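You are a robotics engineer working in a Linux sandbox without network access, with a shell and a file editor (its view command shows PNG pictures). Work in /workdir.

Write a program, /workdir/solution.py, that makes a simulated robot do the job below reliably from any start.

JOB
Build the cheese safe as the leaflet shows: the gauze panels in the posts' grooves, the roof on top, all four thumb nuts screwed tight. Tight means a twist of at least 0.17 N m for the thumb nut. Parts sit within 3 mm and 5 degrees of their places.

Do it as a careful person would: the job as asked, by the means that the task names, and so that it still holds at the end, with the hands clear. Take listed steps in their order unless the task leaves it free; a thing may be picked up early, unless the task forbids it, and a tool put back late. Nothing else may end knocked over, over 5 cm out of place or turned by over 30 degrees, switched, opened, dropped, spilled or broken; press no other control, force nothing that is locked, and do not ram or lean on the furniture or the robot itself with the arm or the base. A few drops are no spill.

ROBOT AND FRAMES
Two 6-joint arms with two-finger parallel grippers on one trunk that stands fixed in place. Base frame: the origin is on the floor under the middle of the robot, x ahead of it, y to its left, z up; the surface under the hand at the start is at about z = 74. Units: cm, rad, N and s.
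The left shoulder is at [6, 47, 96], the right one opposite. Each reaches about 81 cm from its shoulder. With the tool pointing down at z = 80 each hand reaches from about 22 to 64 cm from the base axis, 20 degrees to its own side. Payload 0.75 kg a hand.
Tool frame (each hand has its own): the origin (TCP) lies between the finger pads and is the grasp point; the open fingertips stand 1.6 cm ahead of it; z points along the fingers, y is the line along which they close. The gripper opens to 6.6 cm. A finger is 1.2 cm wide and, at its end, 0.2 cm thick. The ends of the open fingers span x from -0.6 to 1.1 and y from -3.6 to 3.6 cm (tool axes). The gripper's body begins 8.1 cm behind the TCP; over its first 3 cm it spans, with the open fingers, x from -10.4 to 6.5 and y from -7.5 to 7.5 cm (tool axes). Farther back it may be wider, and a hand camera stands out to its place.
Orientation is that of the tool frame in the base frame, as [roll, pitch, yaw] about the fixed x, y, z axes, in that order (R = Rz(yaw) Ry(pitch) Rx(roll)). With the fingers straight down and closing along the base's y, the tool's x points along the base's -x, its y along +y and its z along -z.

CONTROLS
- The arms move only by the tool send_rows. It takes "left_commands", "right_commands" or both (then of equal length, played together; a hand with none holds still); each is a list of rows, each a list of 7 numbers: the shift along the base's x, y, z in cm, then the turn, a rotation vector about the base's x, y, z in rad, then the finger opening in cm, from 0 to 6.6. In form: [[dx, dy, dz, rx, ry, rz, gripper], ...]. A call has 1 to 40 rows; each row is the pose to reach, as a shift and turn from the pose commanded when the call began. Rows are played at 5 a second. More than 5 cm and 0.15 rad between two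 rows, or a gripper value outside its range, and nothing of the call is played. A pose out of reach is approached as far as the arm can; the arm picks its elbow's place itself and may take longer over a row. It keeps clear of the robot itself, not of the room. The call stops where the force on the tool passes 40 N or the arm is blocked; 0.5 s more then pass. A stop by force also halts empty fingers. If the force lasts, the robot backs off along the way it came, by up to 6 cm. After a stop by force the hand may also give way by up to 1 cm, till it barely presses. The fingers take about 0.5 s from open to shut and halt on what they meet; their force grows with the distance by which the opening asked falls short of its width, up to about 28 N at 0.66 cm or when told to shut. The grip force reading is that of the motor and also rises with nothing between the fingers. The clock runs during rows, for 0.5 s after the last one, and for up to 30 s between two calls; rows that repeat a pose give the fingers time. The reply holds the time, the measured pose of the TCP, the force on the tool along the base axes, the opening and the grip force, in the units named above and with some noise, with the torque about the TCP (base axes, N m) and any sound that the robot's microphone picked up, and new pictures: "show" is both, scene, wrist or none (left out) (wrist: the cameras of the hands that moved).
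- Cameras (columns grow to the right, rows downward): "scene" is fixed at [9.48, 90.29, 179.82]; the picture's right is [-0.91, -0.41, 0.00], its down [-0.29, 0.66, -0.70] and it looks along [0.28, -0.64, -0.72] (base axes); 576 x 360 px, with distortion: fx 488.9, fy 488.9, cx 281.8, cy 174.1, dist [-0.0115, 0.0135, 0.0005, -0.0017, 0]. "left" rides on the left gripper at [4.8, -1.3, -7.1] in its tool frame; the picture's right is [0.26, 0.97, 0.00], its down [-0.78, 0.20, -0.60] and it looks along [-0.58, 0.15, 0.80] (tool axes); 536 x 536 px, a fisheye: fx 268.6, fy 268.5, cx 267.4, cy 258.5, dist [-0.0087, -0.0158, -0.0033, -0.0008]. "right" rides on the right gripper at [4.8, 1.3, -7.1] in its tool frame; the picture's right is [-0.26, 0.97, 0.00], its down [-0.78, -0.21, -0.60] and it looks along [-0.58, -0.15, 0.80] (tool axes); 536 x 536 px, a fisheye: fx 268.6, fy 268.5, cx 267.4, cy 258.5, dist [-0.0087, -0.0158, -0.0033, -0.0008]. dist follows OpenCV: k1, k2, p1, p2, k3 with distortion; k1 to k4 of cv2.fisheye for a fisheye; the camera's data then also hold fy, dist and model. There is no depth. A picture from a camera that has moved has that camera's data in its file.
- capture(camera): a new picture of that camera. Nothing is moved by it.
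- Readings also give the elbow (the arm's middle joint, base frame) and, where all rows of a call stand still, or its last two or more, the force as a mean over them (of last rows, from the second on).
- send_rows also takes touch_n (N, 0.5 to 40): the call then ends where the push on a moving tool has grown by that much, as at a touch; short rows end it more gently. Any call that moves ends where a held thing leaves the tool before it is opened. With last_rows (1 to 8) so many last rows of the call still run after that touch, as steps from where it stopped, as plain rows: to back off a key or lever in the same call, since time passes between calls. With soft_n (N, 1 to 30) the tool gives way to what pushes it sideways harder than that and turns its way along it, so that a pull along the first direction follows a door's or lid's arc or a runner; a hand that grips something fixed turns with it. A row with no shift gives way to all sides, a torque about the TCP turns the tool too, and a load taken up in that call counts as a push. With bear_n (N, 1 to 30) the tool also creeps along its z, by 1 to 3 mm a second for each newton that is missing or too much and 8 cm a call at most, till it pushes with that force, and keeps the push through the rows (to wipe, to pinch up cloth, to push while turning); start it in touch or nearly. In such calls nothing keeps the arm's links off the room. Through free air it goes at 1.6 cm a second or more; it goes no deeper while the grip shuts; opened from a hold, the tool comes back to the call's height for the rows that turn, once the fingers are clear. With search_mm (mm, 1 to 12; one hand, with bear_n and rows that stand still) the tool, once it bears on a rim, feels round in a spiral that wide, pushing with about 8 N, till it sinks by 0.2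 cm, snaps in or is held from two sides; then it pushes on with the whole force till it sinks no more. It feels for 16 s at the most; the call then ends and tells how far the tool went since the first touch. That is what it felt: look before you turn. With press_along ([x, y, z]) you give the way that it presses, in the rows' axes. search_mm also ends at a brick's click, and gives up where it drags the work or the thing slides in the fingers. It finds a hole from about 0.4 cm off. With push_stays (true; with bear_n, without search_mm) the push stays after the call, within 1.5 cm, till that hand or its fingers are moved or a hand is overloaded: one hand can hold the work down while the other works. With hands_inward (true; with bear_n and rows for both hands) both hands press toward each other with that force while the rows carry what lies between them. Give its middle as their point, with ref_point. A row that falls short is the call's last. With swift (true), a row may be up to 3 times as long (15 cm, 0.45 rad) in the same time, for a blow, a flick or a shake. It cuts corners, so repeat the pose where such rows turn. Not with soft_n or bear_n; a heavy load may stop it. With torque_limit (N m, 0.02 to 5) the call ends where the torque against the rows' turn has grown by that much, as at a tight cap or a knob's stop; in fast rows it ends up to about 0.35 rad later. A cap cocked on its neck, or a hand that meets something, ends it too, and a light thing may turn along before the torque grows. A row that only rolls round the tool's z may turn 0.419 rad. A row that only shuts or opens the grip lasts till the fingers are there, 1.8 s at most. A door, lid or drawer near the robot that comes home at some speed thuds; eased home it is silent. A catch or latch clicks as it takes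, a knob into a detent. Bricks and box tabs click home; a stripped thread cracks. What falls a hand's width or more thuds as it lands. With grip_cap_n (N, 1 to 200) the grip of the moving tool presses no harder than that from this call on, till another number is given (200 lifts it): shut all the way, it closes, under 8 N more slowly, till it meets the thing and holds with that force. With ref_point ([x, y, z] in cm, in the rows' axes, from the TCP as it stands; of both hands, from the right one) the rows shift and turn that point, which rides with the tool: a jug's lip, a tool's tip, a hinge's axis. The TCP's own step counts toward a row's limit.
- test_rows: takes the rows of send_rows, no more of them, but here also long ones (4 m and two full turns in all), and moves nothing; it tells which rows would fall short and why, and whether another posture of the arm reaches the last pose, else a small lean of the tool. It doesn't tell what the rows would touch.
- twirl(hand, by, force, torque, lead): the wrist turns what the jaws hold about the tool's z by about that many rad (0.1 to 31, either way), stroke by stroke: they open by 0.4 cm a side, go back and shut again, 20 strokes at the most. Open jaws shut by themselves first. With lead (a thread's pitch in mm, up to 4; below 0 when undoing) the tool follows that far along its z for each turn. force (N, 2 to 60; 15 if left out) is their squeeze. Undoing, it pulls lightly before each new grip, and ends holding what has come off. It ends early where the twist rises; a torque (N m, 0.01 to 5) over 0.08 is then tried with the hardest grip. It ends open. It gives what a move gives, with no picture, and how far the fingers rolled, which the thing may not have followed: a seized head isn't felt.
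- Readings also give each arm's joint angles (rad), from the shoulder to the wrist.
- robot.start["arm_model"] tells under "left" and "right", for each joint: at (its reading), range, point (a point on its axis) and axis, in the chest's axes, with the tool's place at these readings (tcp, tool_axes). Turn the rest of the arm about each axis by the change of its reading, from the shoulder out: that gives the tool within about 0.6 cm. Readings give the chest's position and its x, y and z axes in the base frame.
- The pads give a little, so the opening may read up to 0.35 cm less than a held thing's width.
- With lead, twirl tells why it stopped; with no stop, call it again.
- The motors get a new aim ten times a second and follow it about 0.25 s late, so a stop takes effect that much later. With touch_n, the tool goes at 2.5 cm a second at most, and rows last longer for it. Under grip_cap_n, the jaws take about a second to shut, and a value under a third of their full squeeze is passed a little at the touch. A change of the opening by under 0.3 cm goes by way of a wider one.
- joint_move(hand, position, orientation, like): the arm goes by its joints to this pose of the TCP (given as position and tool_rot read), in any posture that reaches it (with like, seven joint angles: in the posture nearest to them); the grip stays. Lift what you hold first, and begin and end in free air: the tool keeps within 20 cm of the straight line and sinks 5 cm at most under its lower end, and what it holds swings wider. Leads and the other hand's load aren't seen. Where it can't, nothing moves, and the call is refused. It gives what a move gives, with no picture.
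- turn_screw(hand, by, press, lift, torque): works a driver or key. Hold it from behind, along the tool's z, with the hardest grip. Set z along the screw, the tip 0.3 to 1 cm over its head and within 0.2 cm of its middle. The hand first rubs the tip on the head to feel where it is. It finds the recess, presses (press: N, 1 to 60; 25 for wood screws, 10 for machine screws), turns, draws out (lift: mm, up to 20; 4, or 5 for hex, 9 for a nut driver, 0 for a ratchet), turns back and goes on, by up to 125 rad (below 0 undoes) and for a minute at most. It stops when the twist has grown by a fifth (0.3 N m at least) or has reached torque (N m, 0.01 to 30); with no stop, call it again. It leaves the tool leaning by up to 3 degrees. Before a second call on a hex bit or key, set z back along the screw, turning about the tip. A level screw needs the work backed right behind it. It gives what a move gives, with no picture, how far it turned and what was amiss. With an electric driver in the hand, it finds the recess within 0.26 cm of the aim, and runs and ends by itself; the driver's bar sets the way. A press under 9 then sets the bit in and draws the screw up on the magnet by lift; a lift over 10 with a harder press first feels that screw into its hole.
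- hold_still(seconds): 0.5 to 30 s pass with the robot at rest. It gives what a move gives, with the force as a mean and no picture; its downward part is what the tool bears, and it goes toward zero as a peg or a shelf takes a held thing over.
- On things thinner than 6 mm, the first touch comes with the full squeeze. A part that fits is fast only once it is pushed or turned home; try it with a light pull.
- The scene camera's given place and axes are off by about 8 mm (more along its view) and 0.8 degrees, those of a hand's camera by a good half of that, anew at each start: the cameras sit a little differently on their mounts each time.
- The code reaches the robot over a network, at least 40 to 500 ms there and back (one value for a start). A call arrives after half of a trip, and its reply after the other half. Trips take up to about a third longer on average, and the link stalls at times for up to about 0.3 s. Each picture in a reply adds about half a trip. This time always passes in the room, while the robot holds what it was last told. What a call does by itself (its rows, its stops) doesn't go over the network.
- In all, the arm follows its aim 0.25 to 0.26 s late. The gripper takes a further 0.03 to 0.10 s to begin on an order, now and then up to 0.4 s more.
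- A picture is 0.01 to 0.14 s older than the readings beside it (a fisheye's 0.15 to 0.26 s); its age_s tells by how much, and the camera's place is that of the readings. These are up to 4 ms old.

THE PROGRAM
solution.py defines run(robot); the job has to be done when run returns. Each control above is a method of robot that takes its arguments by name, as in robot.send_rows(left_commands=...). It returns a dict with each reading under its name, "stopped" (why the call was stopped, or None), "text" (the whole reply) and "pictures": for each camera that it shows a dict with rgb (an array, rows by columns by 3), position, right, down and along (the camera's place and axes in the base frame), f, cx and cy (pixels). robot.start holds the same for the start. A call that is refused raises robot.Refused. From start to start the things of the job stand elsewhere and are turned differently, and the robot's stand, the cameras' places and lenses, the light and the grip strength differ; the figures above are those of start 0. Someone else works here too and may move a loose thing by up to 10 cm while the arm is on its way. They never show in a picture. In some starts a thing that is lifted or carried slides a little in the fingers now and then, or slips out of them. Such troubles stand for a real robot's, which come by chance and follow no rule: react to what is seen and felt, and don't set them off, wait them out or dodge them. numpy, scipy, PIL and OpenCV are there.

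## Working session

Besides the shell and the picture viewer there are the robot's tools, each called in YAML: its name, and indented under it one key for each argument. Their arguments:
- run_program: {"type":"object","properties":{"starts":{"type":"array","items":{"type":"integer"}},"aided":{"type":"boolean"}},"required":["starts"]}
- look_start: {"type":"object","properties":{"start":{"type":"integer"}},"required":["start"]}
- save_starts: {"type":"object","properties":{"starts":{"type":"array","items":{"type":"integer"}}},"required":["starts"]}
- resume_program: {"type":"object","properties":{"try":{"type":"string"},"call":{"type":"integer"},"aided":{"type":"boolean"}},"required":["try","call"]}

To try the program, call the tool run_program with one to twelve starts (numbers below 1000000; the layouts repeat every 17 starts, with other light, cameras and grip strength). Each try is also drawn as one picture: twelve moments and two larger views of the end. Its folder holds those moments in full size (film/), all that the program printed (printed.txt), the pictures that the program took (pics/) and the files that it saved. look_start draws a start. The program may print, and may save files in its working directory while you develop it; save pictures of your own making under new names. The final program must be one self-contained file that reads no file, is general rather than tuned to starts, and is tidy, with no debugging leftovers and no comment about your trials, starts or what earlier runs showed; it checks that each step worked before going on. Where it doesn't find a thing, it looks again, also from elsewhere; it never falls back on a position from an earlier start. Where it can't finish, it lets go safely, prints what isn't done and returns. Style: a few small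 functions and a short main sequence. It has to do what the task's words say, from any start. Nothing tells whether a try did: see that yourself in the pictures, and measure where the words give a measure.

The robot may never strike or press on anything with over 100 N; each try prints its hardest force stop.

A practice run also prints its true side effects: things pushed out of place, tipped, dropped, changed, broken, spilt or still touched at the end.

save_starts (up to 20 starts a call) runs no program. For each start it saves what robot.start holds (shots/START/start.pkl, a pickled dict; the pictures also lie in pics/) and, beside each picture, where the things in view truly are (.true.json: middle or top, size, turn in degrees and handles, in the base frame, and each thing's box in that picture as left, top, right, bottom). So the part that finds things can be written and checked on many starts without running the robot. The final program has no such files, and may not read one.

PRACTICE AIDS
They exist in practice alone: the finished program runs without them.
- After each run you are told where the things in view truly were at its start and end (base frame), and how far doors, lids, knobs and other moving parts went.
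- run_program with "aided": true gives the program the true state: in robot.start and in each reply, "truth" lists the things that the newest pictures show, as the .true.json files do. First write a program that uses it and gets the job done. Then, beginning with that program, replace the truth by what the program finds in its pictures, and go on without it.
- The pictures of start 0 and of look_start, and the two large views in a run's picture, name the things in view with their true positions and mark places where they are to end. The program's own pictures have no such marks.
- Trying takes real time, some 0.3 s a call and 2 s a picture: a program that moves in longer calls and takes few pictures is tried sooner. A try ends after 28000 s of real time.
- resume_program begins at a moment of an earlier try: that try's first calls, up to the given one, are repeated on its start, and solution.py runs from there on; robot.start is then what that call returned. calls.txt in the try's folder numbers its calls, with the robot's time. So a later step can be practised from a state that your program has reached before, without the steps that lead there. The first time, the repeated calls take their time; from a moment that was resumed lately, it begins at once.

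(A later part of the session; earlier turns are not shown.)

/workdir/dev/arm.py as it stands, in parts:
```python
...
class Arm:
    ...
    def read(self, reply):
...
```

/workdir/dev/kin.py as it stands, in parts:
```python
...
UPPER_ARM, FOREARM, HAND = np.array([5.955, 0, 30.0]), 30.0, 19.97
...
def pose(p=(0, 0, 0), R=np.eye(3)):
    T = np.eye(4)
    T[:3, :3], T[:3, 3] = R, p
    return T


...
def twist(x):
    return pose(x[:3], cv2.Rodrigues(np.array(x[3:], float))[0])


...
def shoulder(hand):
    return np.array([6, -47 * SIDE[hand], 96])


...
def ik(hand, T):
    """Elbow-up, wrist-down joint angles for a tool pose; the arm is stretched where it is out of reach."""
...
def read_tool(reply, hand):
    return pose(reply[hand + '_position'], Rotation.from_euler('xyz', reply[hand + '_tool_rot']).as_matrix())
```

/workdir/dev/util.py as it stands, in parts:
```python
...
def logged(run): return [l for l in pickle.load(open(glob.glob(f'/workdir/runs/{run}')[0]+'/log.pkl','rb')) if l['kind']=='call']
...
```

```bash
cd /workdir && cat > dev/t17.py <<'EOF'
exec(open('/workdir/dev/util.py').read())
from scipy.optimize import least_squares
C=logged(sys.argv[1]); h=sys.argv[2]
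A=read_tool(C[0]['reply'],h); data=[]; prev=ik(h,A)
for i,c in enumerate(C):
    r=c['reply']; q=ik(h,read_tool(r,h)); rows=c['kw'].get(h+'_commands')
    if rows and i>0:
        rows=np.array(rows); P=[pose(A[:3,3]+x[:3],Rotation.from_rotvec(x[3:6]).as_matrix()@A[:3,:3]) for x in rows]
        Q=np.array([ik(h,T) for T in [A]+P]); A=P[-1]; d=np.diff(Q,axis=0); last=[]
        for j in range(6):
            k=np.flatnonzero(abs(d[:,j])>2e-4); t=0
            if len(k):
                s=np.sign(d[k[-1],j])
                for m in k[::-1]:
                    if np.sign(d[m,j])!=s: break
                    t+=d[m,j]
            last.append(t)
        w=np.hypot(*(read_tool(r,h)[:3,3]-HAND*read_tool(r,h)[:3,2]-shoulder(h))[:2])
        data.append((i+1,A,q,np.array(last),w,len(rows),q-prev))
    prev=q
def leads(x): return np.array([ik(h,pose(A[:3,3]+x[:3],A[:3,:3]@twist(np.r_[0,0,0,x[3:6]])[:3,:3]))-q for _,A,q,*_ in data])
way=np.array([np.sign(d[3])*(abs(d[3])>.008) for d in data]); W=np.array([d[4] for d in data])
use=np.array([d[5]>5 for d in data])[:,None]*(way!=0)
def model(x):
    m=way*x[6:12]; m[:,1]+=x[12]*W/50+way[:,1]*x[14]*W/50; m[:,2]+=x[13]; return m
f=least_squares(lambda x:(1e3*(leads(x)-model(x))*use).ravel(),np.zeros(15),loss='soft_l1',f_scale=2); x=f.x; print(x[:3],x[3:]*1e3)
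R=1e3*(leads(x)-model(x)); Ld=1e3*leads(x)
for d,r,l,u in zip(data,R,Ld,use): print('%3d n%2d r%2.0f'%(d[0],d[5],d[4]),' '.join('%4.0f'%v for v in l),' res',' '.join('%4.0f'%v if k else '   .' for v,k in zip(r,u)),' last',' '.join('%5.0f'%v for v in 1e3*d[3]))
print('rms',[round(np.sqrt((R[use[:,j],j]**2).mean()),1) for j in range(6)])
EOF
python3 dev/t17.py '017*' left
```

```text
[-0.025  0.021  0.792] [ 10.593 -17.142   1.153   1.745   4.168   6.258   1.767   3.728   3.223 -26.988  -3.989  16.568]
  2 n 8 r46    4   -6   -9   -2    1   -6  res    2   -1    1    0   -3   -3  last    93   222  -354   -16   132  -260
  3 n11 r50   -1   -3  -21   -6    4    6  res    1    3  -11   -5    7    3  last  -218   184  -208  -166  -170   314
  4 n22 r32    1  -30    2   -4   -4   -4  res    3    3   -0   -3   -1   -0  last  -360  -663   877  -132   -38 -2251
  5 n19 r21   -3  -21    1    3   -4    3  res   -1    2   -1    1   -0   -0  last  -112  -334   410   107   -58  1622
 19 n19 r52    2   -7    1   -4   -1    4  res   -0   -1   -1   -2    3    1  last   492  1129    48  -348   -62  2012
 20 n 7 r51   -1   -6    2   -5   -0    4  res    .    0    0   -3    4    1  last    -6    61    59   -10  -115    46
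 21 n 2 r51   -1   -8   -1   -3    1    4  res    .    .    .    .    .    .  last     0     0     0     0     0     0
 22 n 6 r51   -1  -48  -12    1    6   -4  res    .    1   -1   -1    2   -0  last     0   -74   -30     9    57   -25
 23 n40 r54    2  -12    8    7  -11   -7  res   -0   -5    6    5   -7   -4  last   321   501   222   783  -311 -3263
 24 n 1 r54    2  -12    7    6  -10   -6  res    .    .    .    .    .    .  last     0     0     0     0     0     0
 25 n 9 r54   -4  -10    2    9   -3   -4  res   -2   -3   -0    7    0   -0  last   -11    26    37    26   -56   -28
 26 n 5 r54   -2   -5    4   -0   -4   -2  res    .    .    .    .    .    .  last     0    11     6     5   -16    -8
 27 n 2 r54   -1  -13    1    1   -3   -2  res    .    .    .    .    .    .  last     0     0     0     0     0     0
 28 n 8 r54   -1  -50  -16    2    7    5  res    .    2   -6    4    3    1  last     0  -114   -80   -31   136    64
 29 n35 r46   -3   -3   -4    2    2    4  res   -1    2   -6   -0    6    .  last  -802   142    50   130   -70    -1
 30 n 7 r46   -1   -6   -1    1   -1   -5  res    .   -0   -3    .    3   -2  last    -3    78    59     7  -134   -20
 31 n 2 r46   -1   -6   -2    1    1   -5  res    .    .    .    .    .    .  last     0     0     0     0     0     0
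 32 n 6 r46   -0  -46   -8    1   -0   -4  res    .   -2    2    .   -4    .  last     0   -73   -35    -0    66     1
 33 n27 r50    2   -9    4    1   -6    4  res    0   -2    2    3   -2    7  last   650   315   287   -15  -368 -1120
 34 n 9 r50    2   -6   -2   -2    5    3  res    .    0   -4   -1    8   -0  last     2    37    21   -18   -56    20
 35 n 5 r50    2   -1    3    3   -5   -3  res    .    .    .    .    .    .  last     0    12     7     7   -18    -5
 36 n 2 r50    2   -7    3    2   -5   -2  res    .    .    .    .    .    .  last     0     0     0     0     0     0
 37 n 8 r50   -0  -45  -12    1    2   -3  res    .    2   -2    .   -2    .  last     0  -118   -87     0   159    -1
 38 n18 r47   -2   -9    3    1   -5   -3  res   -0   -4    1    .   -1    .  last  -390    65   247    -0  -183     1
 39 n 7 r47    3   -5    1    2   -3    3  res    .    1   -1    .    1    .  last     8    72    58     8  -130     8
 40 n 2 r47    2   -4   -1    2    1    2  res    .    .    .    .    .    .  last     0     0     0     0     0     0
 41 n 6 r47    1  -46  -13    1    7    0  res    .   -1   -3    .    3    .  last     0   -75   -33     0    62    -1
 42 n24 r50    0   -5   -1    3   -3   -3  res   -2    1   -3    1    1    .  last   810   332   291    19  -370    -0
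 43 n 9 r50   -2  -10    3    5   -6   -4  res    .   -4    1    3   -3   -1  last    -7    33    31    12   -64    -9
 44 n 5 r50    3   -1    1   -3   -9    4  res    .    .    .    .    .    .  last     5    11    10    -7   -20     6
 45 n 2 r49    2   -3   -6    2   -0    0  res    .    .    .    .    .    .  last     0     0     0     0     0     0
 46 n 8 r50   -1  -46   -7    2    0   -3  res    .    1    3    .   -3    .  last     0  -119   -84     6   159     1
 47 n18 r46   -0   -4   -1   -3    1    1  res    2    2   -3   -1    4    .  last  -946   181    49   -22   -69     0
 48 n 7 r46    1   -5    1    7   -2   -2  res   -0    0   -1    .    2   -5  last    10    76    55     8  -128    11
 49 n 2 r47    2   -8    4    1   -4    2  res    .    .    .    .    .    .  last     0     0     0     0     0     0
 50 n 6 r47    2  -45  -13    1    9    2  res    .   -0   -3    .    5    .  last     0   -70   -38     0    69     0
 51 n20 r38    1   -2    0   -1   -5    3  res   -1    2   -2   -3   -1    6  last   644   186   607    17  -486    -8
 52 n 9 r38    4   11   11    0   -6   -1  res    6   14    8    2   -2    .  last   -10    45    40    -9   -97    -6
 53 n 7 r38   -1  -41   -8    3   -0   -8  res    .   -3    3    .   -4    .  last     0   -77   -41     0    61     0
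 54 n10 r37    4   -3    2   -4   -5    4  res    3    1    0   -2   -1    1  last    16    58   102   -26  -152    27
 55 n 5 r37    1    2    4    7   -9   -6  res    .    .    .    .    .    .  last     2    20     6     7   -22    -6
 56 n 2 r37    1   -2   -2    4    3   -5  res    .    .    .    .    .    .  last     0     0     0     0     0     0
 57 n 8 r37    1  -37   -8   -0    3   -2  res    .   -1    2    .   -1    .  last     0  -153   -74     2   182    -5
 58 n19 r20    2    1    4   -2   -8    5  res    3    1    2   -4   -4    8  last  -462    85   665   252  -145 -2020
 59 n 7 r20    7   -0    2   -8   -3    7  res    6   -0    0  -10    1   11  last    13   181    74    55  -243   -77
 60 n 2 r20    5   -0    1   -5   -1    3  res    .    .    .    .    .    .  last     0     0     0     0     0     0
 61 n 6 r20    6  -23  -10   -1    5    2  res    .   -1    0    1    1   -1  last    -0  -116   -46   -50   137    61
 62 n22 r52    2  -17   15   -3  -14    2  res   -0  -10   13   -1  -11   -1  last   700  1101    82  -336   -78  2284
 63 n 8 r51   -1  -10   -1    0   -1   -2  res    .   -3   -3    2    3   -5  last    -8    49    77    -8   -82    10
 64 n11 r51    1   -5    7    2   -7   -0  res    .    1    5    4   -3   -4  last     5    99   149   -12  -243    33
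 65 n 2 r51    1   -5   -7    2    5    0  res    .    .    .    .    .    .  last     0     0     0     0     0     0
 66 n 8 r51    1  -49  -10    2    3   -5  res    .   -1   -0    0   -1   -2  last     0  -123   -77    12   144   -26
 67 n19 r25   -1   -4    1    3   -1   -3  res    1   -3   -1    2    3    0  last  -766    76  1205   337  -126 -2348
 68 n 7 r25    3   -5    6    2   -8   -4  res    1   -4    4   -0   -4   -1  last    13   151    66    48  -210   -63
 69 n 2 r25    5   -5    5   -5   -5    5  res    .    .    .    .    .    .  last     0     0     0     0     0     0
 70 n 6 r25    1  -26  -12   -2    8    3  res    .   -0   -2   -0    4    0  last     0  -104   -43   -33   117    40
 71 n18 r51    1  -29    2    7   -6   -8  res   -1    .    0    .   -2   -5  last   460     1    83     8   -78   -16
 72 n10 r52    1   -7   -0   -0   -1   -3  res    3   -0   -3    .    2    0  last   -10    71    56     5   -68   -20
 73 n11 r52    6    4   13   -3  -15   -0  res    .   11   11   -5  -11    3  last     5    97   145    13  -239   -38
 74 n 2 r52    5   -4   -7   -4    5   -1  res    .    .    .    .    .    .  last     0     0     0     0     0     0
 75 n 8 r52    4  -52   -6   -2    1    4  res    .   -2    4   -0   -2    1  last     0   -99   -86    -9   147    26
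 76 n15 r30   -0   -3    1   -2   -1    0  res    2   -1   -1   -0    3    .  last  -380    67  1104  -179  -406     2
 77 n 7 r31    4   -3    6   -2   -6    3  res    2   -1    3    .   -3   -1  last    10   126    54    -4  -176    20
 78 n 2 r31    4   -5    6   -2   -7    4  res    .    .    .    .    .    .  last     0     0     0     0     0     0
 79 n 6 r31    3  -31  -11   -1    7    2  res    .    0   -0    .    3    .  last     0   -93   -40     2   106    -3
 80 n22 r44    3   -9    7    0  -10    6  res    1   -4    5   -1   -6    3  last   341   477    65    27   -78  1753
 81 n 9 r43   -1    2    4    1   -7    0  res    .    7    2    3   -3    .  last    -6    50    65   -10   -89     4
 82 n12 r43   -1    3   -0   -6   -8    0  res    .    8   -3    .   -4    .  last     5   139   128     7  -259    -5
 83 n 2 r43   -1   -6   -1    3   -6   -2  res    .    .    .    .    .    .  last     0     0     0     0     0     0
 84 n 8 r43   -0  -42   -8    4    2   -1  res    .   -0    2    .   -2    .  last     0  -130   -76     0   169     3
 85 n19 r35   -1   -6    3   -0   -1    0  res    1   -2    1    1    3    .  last  -391    81   438    -8  -256     2
 86 n 7 r35    6   -0    0   -1   -3    5  res    4    3   -2    .    1    2  last    11   110    54    -4  -159    17
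 87 n 2 r35    7   -2    2   -2   -6    7  res    .    .    .    .    .    .  last     0     0     0     0     0     0
 88 n 6 r35    1  -41   -6    2   -0   -3  res    .   -6    4    .   -4    .  last     0   -88   -39     1    97    -2
 89 n16 r43    4   -3   -1    3   -0    4  res    2    1   -4    1    4    0  last   624   310    66    10   -76   436
 90 n 9 r43    2   -4    3   -4   -5    2  res    .    1    1   -2   -1    .  last     0    27    46   -15   -62     1
 91 n11 r43    1   -4   10   -3  -13    4  res    .    0    8    .   -9    1  last    -5   133   129    -3  -261    14
 92 n 2 r43    0   -7    4   -3   -4    1  res    .    .    .    .    .    .  last     0     0     0     0     0     0
 93 n 8 r43    1  -39  -15    2   10   -3  res    .    3   -5   -0    6    .  last     0  -126   -90     8   177    -8
 94 n22 r21   -2  -21   -9    1    1    1  res    0    2    1   -1   -3   -2  last  -971  -797   -19    22   234   973
rms [np.float64(2.2), np.float64(3.6), np.float64(4.0), np.float64(3.0), np.float64(4.0), np.float64(3.4)]
```

```bash
cd /workdir; wc -l dev/*.py; cat build.sh
```

```text
   152 dev/arm.py
   138 dev/bench.py
    67 dev/devhead.py
    44 dev/dry.py
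    12 dev/exp10.py
    16 dev/exp11.py
    42 dev/exp2.py
    34 dev/exp3.py
    20 dev/exp4.py
    55 dev/exp5.py
    60 dev/exp6.py
    16 dev/exp7.py
    41 dev/exp7h.py
    14 dev/exp8.py
    31 dev/exp9.py
    41 dev/exp9h.py
    19 dev/exphead.py
   131 dev/find.py
   352 dev/job.py
    94 dev/kin.py
    11 dev/mksurvey.py
    18 dev/mont.py
    67 dev/shapes.py
    17 dev/t1.py
    10 dev/t10.py
    14 dev/t11.py
    10 dev/t12.py
    13 dev/t13.py
    28 dev/t14.py
     8 dev/t15.py
    24 dev/t16.py
    29 dev/t17.py
    21 dev/t2.py
    24 dev/t3.py
    18 dev/t4.py
    31 dev/t5.py
    44 dev/t6.py
    20 dev/t7.py
    10 dev/t8.py
    32 dev/t9.py
    38 dev/util.py
   292 dev/vis.py
    27 dev/vis0.py
  2185 total
#!/bin/bash
# ./build.sh [extra files]  -> dev build of solution.py
cd /workdir/dev; for f in kin.py shapes.py vis.py find.py arm.py bench.py job.py devhead.py "$@"; do cat $f; echo; done > ../solution.py; python3 -m py_compile ../solution.py
```

```bash
cd /workdir; cat dev/kin.py dev/shapes.py dev/arm.py
```

```text
import cv2
import numpy as np
from scipy.ndimage import maximum_filter1d
from scipy.spatial import ConvexHull
from scipy.spatial.transform import Rotation

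# ---------------------------------------------------------------- poses and arm kinematics

PI = np.pi
SIDE = {'left': -1.0, 'right': 1.0}
UPPER_ARM, FOREARM, HAND = np.array([5.955, 0, 30.0]), 30.0, 19.97
LOW = np.array([-3.054, -1.815, 0.035, -3.054, -1.832, -3.054])
HIGH = np.array([3.054, 1.221, 3.106, 3.054, 2.199, 3.054])


def rot_x(a):
    return np.array([[1, 0, 0], [0, np.cos(a), -np.sin(a)], [0, np.sin(a), np.cos(a)]])


def rot_y(a):
    return np.array([[np.cos(a), 0, np.sin(a)], [0, 1, 0], [-np.sin(a), 0, np.cos(a)]])


def rot_z(a):
    return np.array([[np.cos(a), -np.sin(a), 0], [np.sin(a), np.cos(a), 0], [0, 0, 1]])


def pose(p=(0, 0, 0), R=np.eye(3)):
    T = np.eye(4)
    T[:3, :3], T[:3, 3] = R, p
    return T


def inv(T):
    return pose(-T[:3, :3].T @ T[:3, 3], T[:3, :3].T)


def apply(T, points):
    return np.asarray(points, float) @ T[:3, :3].T + T[:3, 3]


def rotvec(R):
    return Rotation.from_matrix(R).as_rotvec()


def twist(x):
    return pose(x[:3], cv2.Rodrigues(np.array(x[3:], float))[0])


def untwist(T):
    return np.r_[T[:3, 3], rotvec(T[:3, :3])]


def raised(T, height):
    return pose((0, 0, height)) @ T


def heading(T):
    return np.arctan2(T[1, 0], T[0, 0])


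def down(yaw, lean=0.0):
    """The tool pointing down, its camera looking toward yaw; lean tips the fingers that way."""
    return rot_z(yaw) @ rot_y(PI - lean)


def shoulder(hand):
    return np.array([6, -47 * SIDE[hand], 96])


def fk(hand, q):
    s = SIDE[hand]
    waist = rot_z(s * q[0])
    forearm = waist @ rot_y(q[1] + q[2])
    R = forearm @ rot_z(s * q[3]) @ rot_y(q[4]) @ rot_z(s * q[5])
    return pose(shoulder(hand) + waist @ rot_y(q[1]) @ UPPER_ARM + forearm[:, 2] * FOREARM + R[:, 2] * HAND, R)


def ik(hand, T):
    """Elbow-up, wrist-down joint angles for a tool pose; the arm is stretched where it is out of reach."""
    s, wrist = SIDE[hand], T[:3, 3] - HAND * T[:3, 2] - shoulder(hand)
    upper, crook = np.linalg.norm(UPPER_ARM), np.arctan2(UPPER_ARM[0], UPPER_ARM[2])
    bend = np.arccos(np.clip((wrist @ wrist - upper ** 2 - FOREARM ** 2) / (2 * upper * FOREARM), -1, 1))
    waist = np.arctan2(wrist[1], wrist[0])
    lift = np.arctan2(np.hypot(*wrist[:2]), wrist[2]) - np.arctan2(FOREARM * np.sin(bend), upper + FOREARM * np.cos(bend))
    W = (rot_z(waist) @ rot_y(lift + bend)).T @ T[:3, :3]
    return np.array([s * waist, lift - crook, bend + crook, s * np.arctan2(W[1, 2], W[0, 2]),
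                     np.arccos(np.clip(W[2, 2], -1, 1)), s * np.arctan2(W[2, 1], -W[2, 0])])


def read_tool(reply, hand):
    return pose(reply[hand + '_position'], Rotation.from_euler('xyz', reply[hand + '_tool_rot']).as_matrix())


# ---------------------------------------------------------------- shapes

TABLE_Z = 74.0
COLOUR = dict(table=(95, 130, 170), wood=(222, 192, 135), pale=(228, 198, 160), post=(205, 170, 125), slate=(82, 92, 112),
              hole=(52, 40, 27), green=(95, 155, 118), gauze=(135, 130, 125), brass=(170, 135, 70), knurl=(75, 65, 40),
              handle=(125, 85, 70), finger=(28, 28, 30))
PAINT = {name: i for i, name in enumerate(COLOUR)}
RGB = np.array(list(COLOUR.values()), float)


def solid(points, paint, edges=None):
    """A convex solid: its corners, face planes, edges (all, or those listed by corner) and paint."""
    points = np.array(points, float)
    planes = np.unique(ConvexHull(points).equations.round(6) + 0.0, axis=0)
    on = np.abs(points @ planes[:, :3].T + planes[:, 3]) < 1e-3
    if edges is None:
        edges = np.argwhere(np.triu(on.astype(int) @ on.T >= 2, 1))
    return points, planes, points[np.array(edges, int).reshape(-1, 2)], PAINT[paint]


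def box(x, y, z, paint, edges=None):
    x, y, z = (span(0, v) if np.isscalar(v) else v for v in (x, y, z))
    return solid([(a, b, c) for a in x for b in y for c in z], paint, edges)


def disc(x, y, width, z, paint, sides=12, edges=None):
    angles = np.arange(sides) * 2 * PI / sides
    r = width / 2 * (1 + (PI / sides) ** 2 / 3)
    return solid([(x + r * np.cos(a), y + r * np.sin(a), c) for a in angles for c in z], paint, edges)


def span(middle, size):
    return middle - size / 2, middle + size / 2


def panel_shape(length):
    stiles = [box(span(s * (length / 2 - 0.7), 1.4), 0.6, (0, 9.7), 'green') for s in (-1, 1)]
    rails = [box(length - 2.8, 0.6, z, 'green') for z in ((0, 1.2), (8.5, 9.7))]
    return stiles + rails + [box(length - 2.8, 0.1, (1.2, 8.5), 'gauze', ())]


def finger_shape(side):
    """The pointed end with the three edges that show, and a block that hides the rest; y counts from the pad."""
    tip = [(-0.18, 0.004, 1.567), (0.818, 0.004, 1.567), (0.818, 0.132, 1.567), (-1.776, 0.439, -3), (1.439, 1.462, -1.5),
           (-1.776, 1.6, -3), (1.439, 0.3, -1.5)]
    rest = [(x, y, z) for x in (-1.5, 1.9) for y, z in ((0.5, -1.5), (2.2, -0.8), (6, -3.5))]
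    rest += [(x, y, -6.5) for x in (-3.5, 2.5) for y in (0, 6)] + [(-2.2, 0.3, -3)]
    return [solid(np.multiply(tip, (1, side, 1)), 'finger', ((0, 1), (0, 3), (2, 4))),
            solid(np.multiply(rest, (1, side, 1)), 'finger', ())]


# Origins: the top of the base and of the holders, a post's shoulder, the underside of the other parts.
CORNERS = np.array([(-1, -1), (1, -1), (1, 1), (-1, 1)]) * (8.5, 6.5)
POST_HEIGHT, STUD_HEIGHT, ROOF_THICKNESS, NUT_HEIGHT = 9.8, 1.6, 0.8, 1.2
BASE = [box(21.4, 17.4, (-2, 0), 'wood'), box(13.6, 9.6, (-0.3, 0.005), 'slate')]
BASE += [box(span(x, 1.68), span(y, 1.68), (-0.3, 0.005), 'hole') for x, y in CORNERS]
POST = [box(x, y, (0, POST_HEIGHT), 'post') for x, y in (((-1.2, 0.6), (-1.2, 0.6)), ((0.36, 1.2), (0.36, 1.2)),
                                                          ((0.6, 1.2), (-1.2, -0.36)), ((-1.2, -0.36), (0.6, 1.2)))]
POST += [box(1.6, 1.6, (-1.3, 0), 'post'), disc(0, 0, 0.6, (POST_HEIGHT, POST_HEIGHT + STUD_HEIGHT), 'brass', 8)]
ROOF = [box(21.4, 17.4, (0, ROOF_THICKNESS), 'wood'), box(6.6, 1.8, (ROOF_THICKNESS, 3.8), 'handle', ())]
ROOF += [disc(x, y, 0.9, (0.4, ROOF_THICKNESS + 0.005), 'hole') for x, y in CORNERS]
NUT = [disc(0, 0, 2.45, (0, NUT_HEIGHT), 'knurl', 16), disc(0, 0, 2.4, (0.6, NUT_HEIGHT + 0.005), 'brass', 16, ()),
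       disc(0, 0, 0.62, (0.6, NUT_HEIGHT + 0.01), 'hole')]
POST_HOLDER, PANEL_HOLDER = [box(22, 5.6, (-2, 0), 'pale')], [box(18.4, 18.4, (-2.2, 0), 'pale')]
POST_SLOTS, PANEL_SLOTS = (-8.25, -2.75, 2.75, 8.25), ((-7.2, 11.7), (-2.4, 15.7), (2.4, 11.7), (7.2, 15.7))


# ---------------------------------------------------------------- one arm

MOUNT = dict(left=(4.78, -1.26, -7.03, -0.5441, -0.4185, 1.264), right=(4.83, 1.25, -7.01, -0.4485, -0.5822, 1.7588))
SWAY = sigmas(0.06, 0.06, 0.002, 0.002)
OPEN, REACH, EASY_REACH = 6.6, 59.3, 57.5


class Failure(Exception):
    """A step did not work."""


def row_length(a, b):
    """The step between two poses, as a share of the longest row."""
    step = untwist(inv(a) @ b)
    return max(np.linalg.norm(step[:3]) / 4.8, np.linalg.norm(step[3:]) / 0.146, 1e-4)


def between(a, b, count):
    return [a @ twist(untwist(inv(a) @ b) * (k + 1) / count) for k in range(count)]


class Arm:
    """Moves the true tool, as calibrated by the pictures, and makes up for the friction in the joints."""

    def __init__(self, robot, belief, hand):
        self.robot, self.hand, self.opening, self.held, self.stopped = robot, hand, OPEN, None, None
        self.joints = Joints(belief, hand)
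        self.tool = Frame(belief, np.eye(4), self.joints, SWAY)
        self.camera = Frame(belief, twist(MOUNT[hand]), self.tool, sigmas(0.4, 0.4, 0.012, 0.012))
        self.fingers = [Body(belief, 'finger', finger_shape(s), parent=self.tool) for s in (-1, 1)]
        self.read(robot.start)
        self.aim = self.neutral()

    def read(self, reply):
        q = ik(self.hand, read_tool(reply, self.hand))
        keep = np.exp(-np.linalg.norm(q - self.joints.q) / 0.4)
        self.tool.state = twist(keep * untwist(self.tool.state))
        self.tool.doubt(SWAY * np.sqrt(1 - keep ** 2), keep)
        self.joints.q, self.reply, self.gap = q, reply, reply[self.hand + '_finger_gap']
        for side, finger in zip((-1, 1), self.fingers):
            finger.state = pose((0, side * self.gap / 2, 0))

    def neutral(self):
        """The command that keeps the arm where it is without a push."""
        return fk(self.hand, self.joints.q + np.mean(self.play(self.joints.q), 0))

    def ease(self):
        self.send(between(self.aim, self.neutral(), 2 + int(row_length(self.aim, self.neutral()))))

    def angles(self, T):
        return ik(self.hand, T @ inv(self.tool.state)) - self.joints.state

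    def wrist(self, T):
        return T[:3, 3] - HAND * T[:3, 2] - shoulder(self.hand)

    def strain(self, T):
        """Near zero for an easy pose; over 100 for one past the reach or a joint's end, or too near the robot's stand."""
        stretch = np.linalg.norm(self.wrist(T))
        if stretch > REACH:
            return 100 + stretch
        q = self.angles(T)
        room = min((q - LOW).min(), (HIGH - q).min())
        stand = (T[2, 3] < 86.5) * (19.8 + 3.2 * abs(T[0, 1]) + 7 * T[0, 2] + 0.5 * (85 - T[2, 3]) - T[0, 3])
        return max(0, stretch - 55.5) ** 2 + 6 * max(0, stand) ** 2 + 100 * (room < 0.06) + 10 * max(0, 0.3 - room) + 0.2 * abs(q[5])

    def nearest(self, T, reach=EASY_REACH):
        """The pose, drawn in toward the shoulder as far as the reach demands."""
        w = self.wrist(T)
        share = np.sqrt(max(reach ** 2 - w[2] ** 2, 1)) / np.hypot(*w[:2])
        return pose(np.r_[w[:2], 0] * min(0, share - 1)) @ T

    def play(self, q):
        """How far each joint's command leads the joint while it falls, and while it rises."""
        radius = np.hypot(*self.wrist(fk(self.hand, q))[:2])
        return 1e-3 * np.array([[-2.6, -0.85 * radius, -15, -3.5, -3.5, -3], [2.6, -3, -1, 3.5, 4.5, 3]])

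    def send(self, aims, opening=None, **options):
        self.opening = self.opening if opening is None else opening
        rows = [[*(T[:3, 3] - self.aim[:3, 3]), *rotvec(T[:3, :3] @ self.aim[:3, :3].T), self.opening] for T in aims]
        self.aim = aims[-1]
        self.read(self.robot.send_rows(**{self.hand + '_commands': np.array(rows).tolist()}, **options))
        self.stopped = self.reply['stopped'] or ('out of reach' if 'out of reach' in self.reply['text'] else None)
        if self.stopped or 'bear_n' in options:
            self.aim = self.neutral()

    def course(self, stops, speed):
        """Commands that lead smoothly through the given joint angles, and the way each joint goes last."""
        stops = np.array([self.joints.q] + list(stops))
        poses = [fk(self.hand, q) for q in stops]
        mark = np.cumsum([0] + [row_length(a, b) for a, b in zip(poses, poses[1:])])
        count = int(1.25 * mark[-1] / speed) + 4
        pace = np.minimum(np.minimum(np.arange(count), np.arange(count)[::-1]) + 0.5, 3.5)
        q, lead, way, aims = self.joints.q, ik(self.hand, self.aim) - self.joints.q, np.zeros(6), [self.aim]
        for goal in np.transpose([np.interp(np.cumsum(pace) / pace.sum(), mark / mark[-1], column) for column in stops.T]):
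            moves = np.abs(goal - q) > 3e-4
            way = np.where(moves, np.sign(goal - q), way)
            lead, q = np.where(way == 0, lead, np.where(way < 0, *self.play(goal))), np.where(moves, goal, q)
            aim = fk(self.hand, q + lead)
            aims += between(aims[-1], aim, int(row_length(aims[-1], aim)) + 1)
        return aims[1:], way

    def move(self, *poses, speed=1.0, opening=None, free=True, look=False, **options):
        """Go through the poses. free: nothing is touched at the end, so the joints' lead can be taken as usual."""
        before = self.joints.q
        aims, way = self.course([np.clip(self.angles(T), LOW + 0.03, HIGH - 0.03) for T in poses], speed)
        aims += aims[-1:] * (1 + look)
        for first in range(0, len(aims), 40):
            last = first + 40 >= len(aims)
            self.send(aims[first:first + 40], opening, **options, **({'show': 'wrist'} if look and last else {}))
            if self.stopped:
                return False
        q = self.joints.q
        lead, usual = ik(self.hand, self.aim) - q, np.where(way < 0, *self.play(q))
        note('move', self, poses[-1], way, lead, usual)  # DEV
        if free:
            self.aim = fk(self.hand, q + np.where((way != 0) & (np.abs(q - before) > 1e-3), lead + 0.8 * (usual - lead), lead))
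        return True

    def line(self, T):
        """Poses on the straight line from the tool to T."""
        return between(self.tool.T, T, 1 + int(2.5 * row_length(self.tool.T, T)))

    def column(self, T, z):
        """Poses from T up to the level z, as straight up as the reach allows."""
        reach, height = max(EASY_REACH, np.linalg.norm(self.wrist(T))), max(z - T[2, 3], 0)
        return [self.nearest(raised(T, h), reach) for h in np.linspace(0, height, 1 + int(np.ceil(height / 3)))]

    def bearing(self, T):
        """A pose as its place, its yaw from the arm's direction, and its lean."""
        R = rot_z(-self.direction(T[:3, 3])) @ T[:3, :3]
        return np.r_[T[:3, 3], np.arctan2(-R[0, 1], R[1, 1]), -np.arcsin(R[2, 0])]

    def direction(self, point):
        return np.arctan2(*(point - shoulder(self.hand))[1::-1])

    def way(self, T, z):
        """Poses that lead up to the level z, across with the load kept level, and down to T."""
        up, back = self.column(self.tool.T, z), self.column(T, z)
        across = np.linspace(self.bearing(up[-1]), self.bearing(back[-1]), 9)[1:-1]
        return up[1:] + [self.nearest(pose(b[:3], down(self.direction(b[:3]) + b[3], b[4]))) for b in across] + back[::-1]

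    def grip(self, opening, **options):
        self.send([self.aim] * 2, opening, **options)

    def view(self):
        """A picture from where the arm rests."""
        if self.hand not in (self.reply.get('pictures') or {}) or self.reply is self.robot.start:
            self.send([self.aim], show='wrist')
        picture, self.reply = self.reply['pictures'][self.hand], dict(self.reply, pictures=None)
        return View(picture, self.camera)
```

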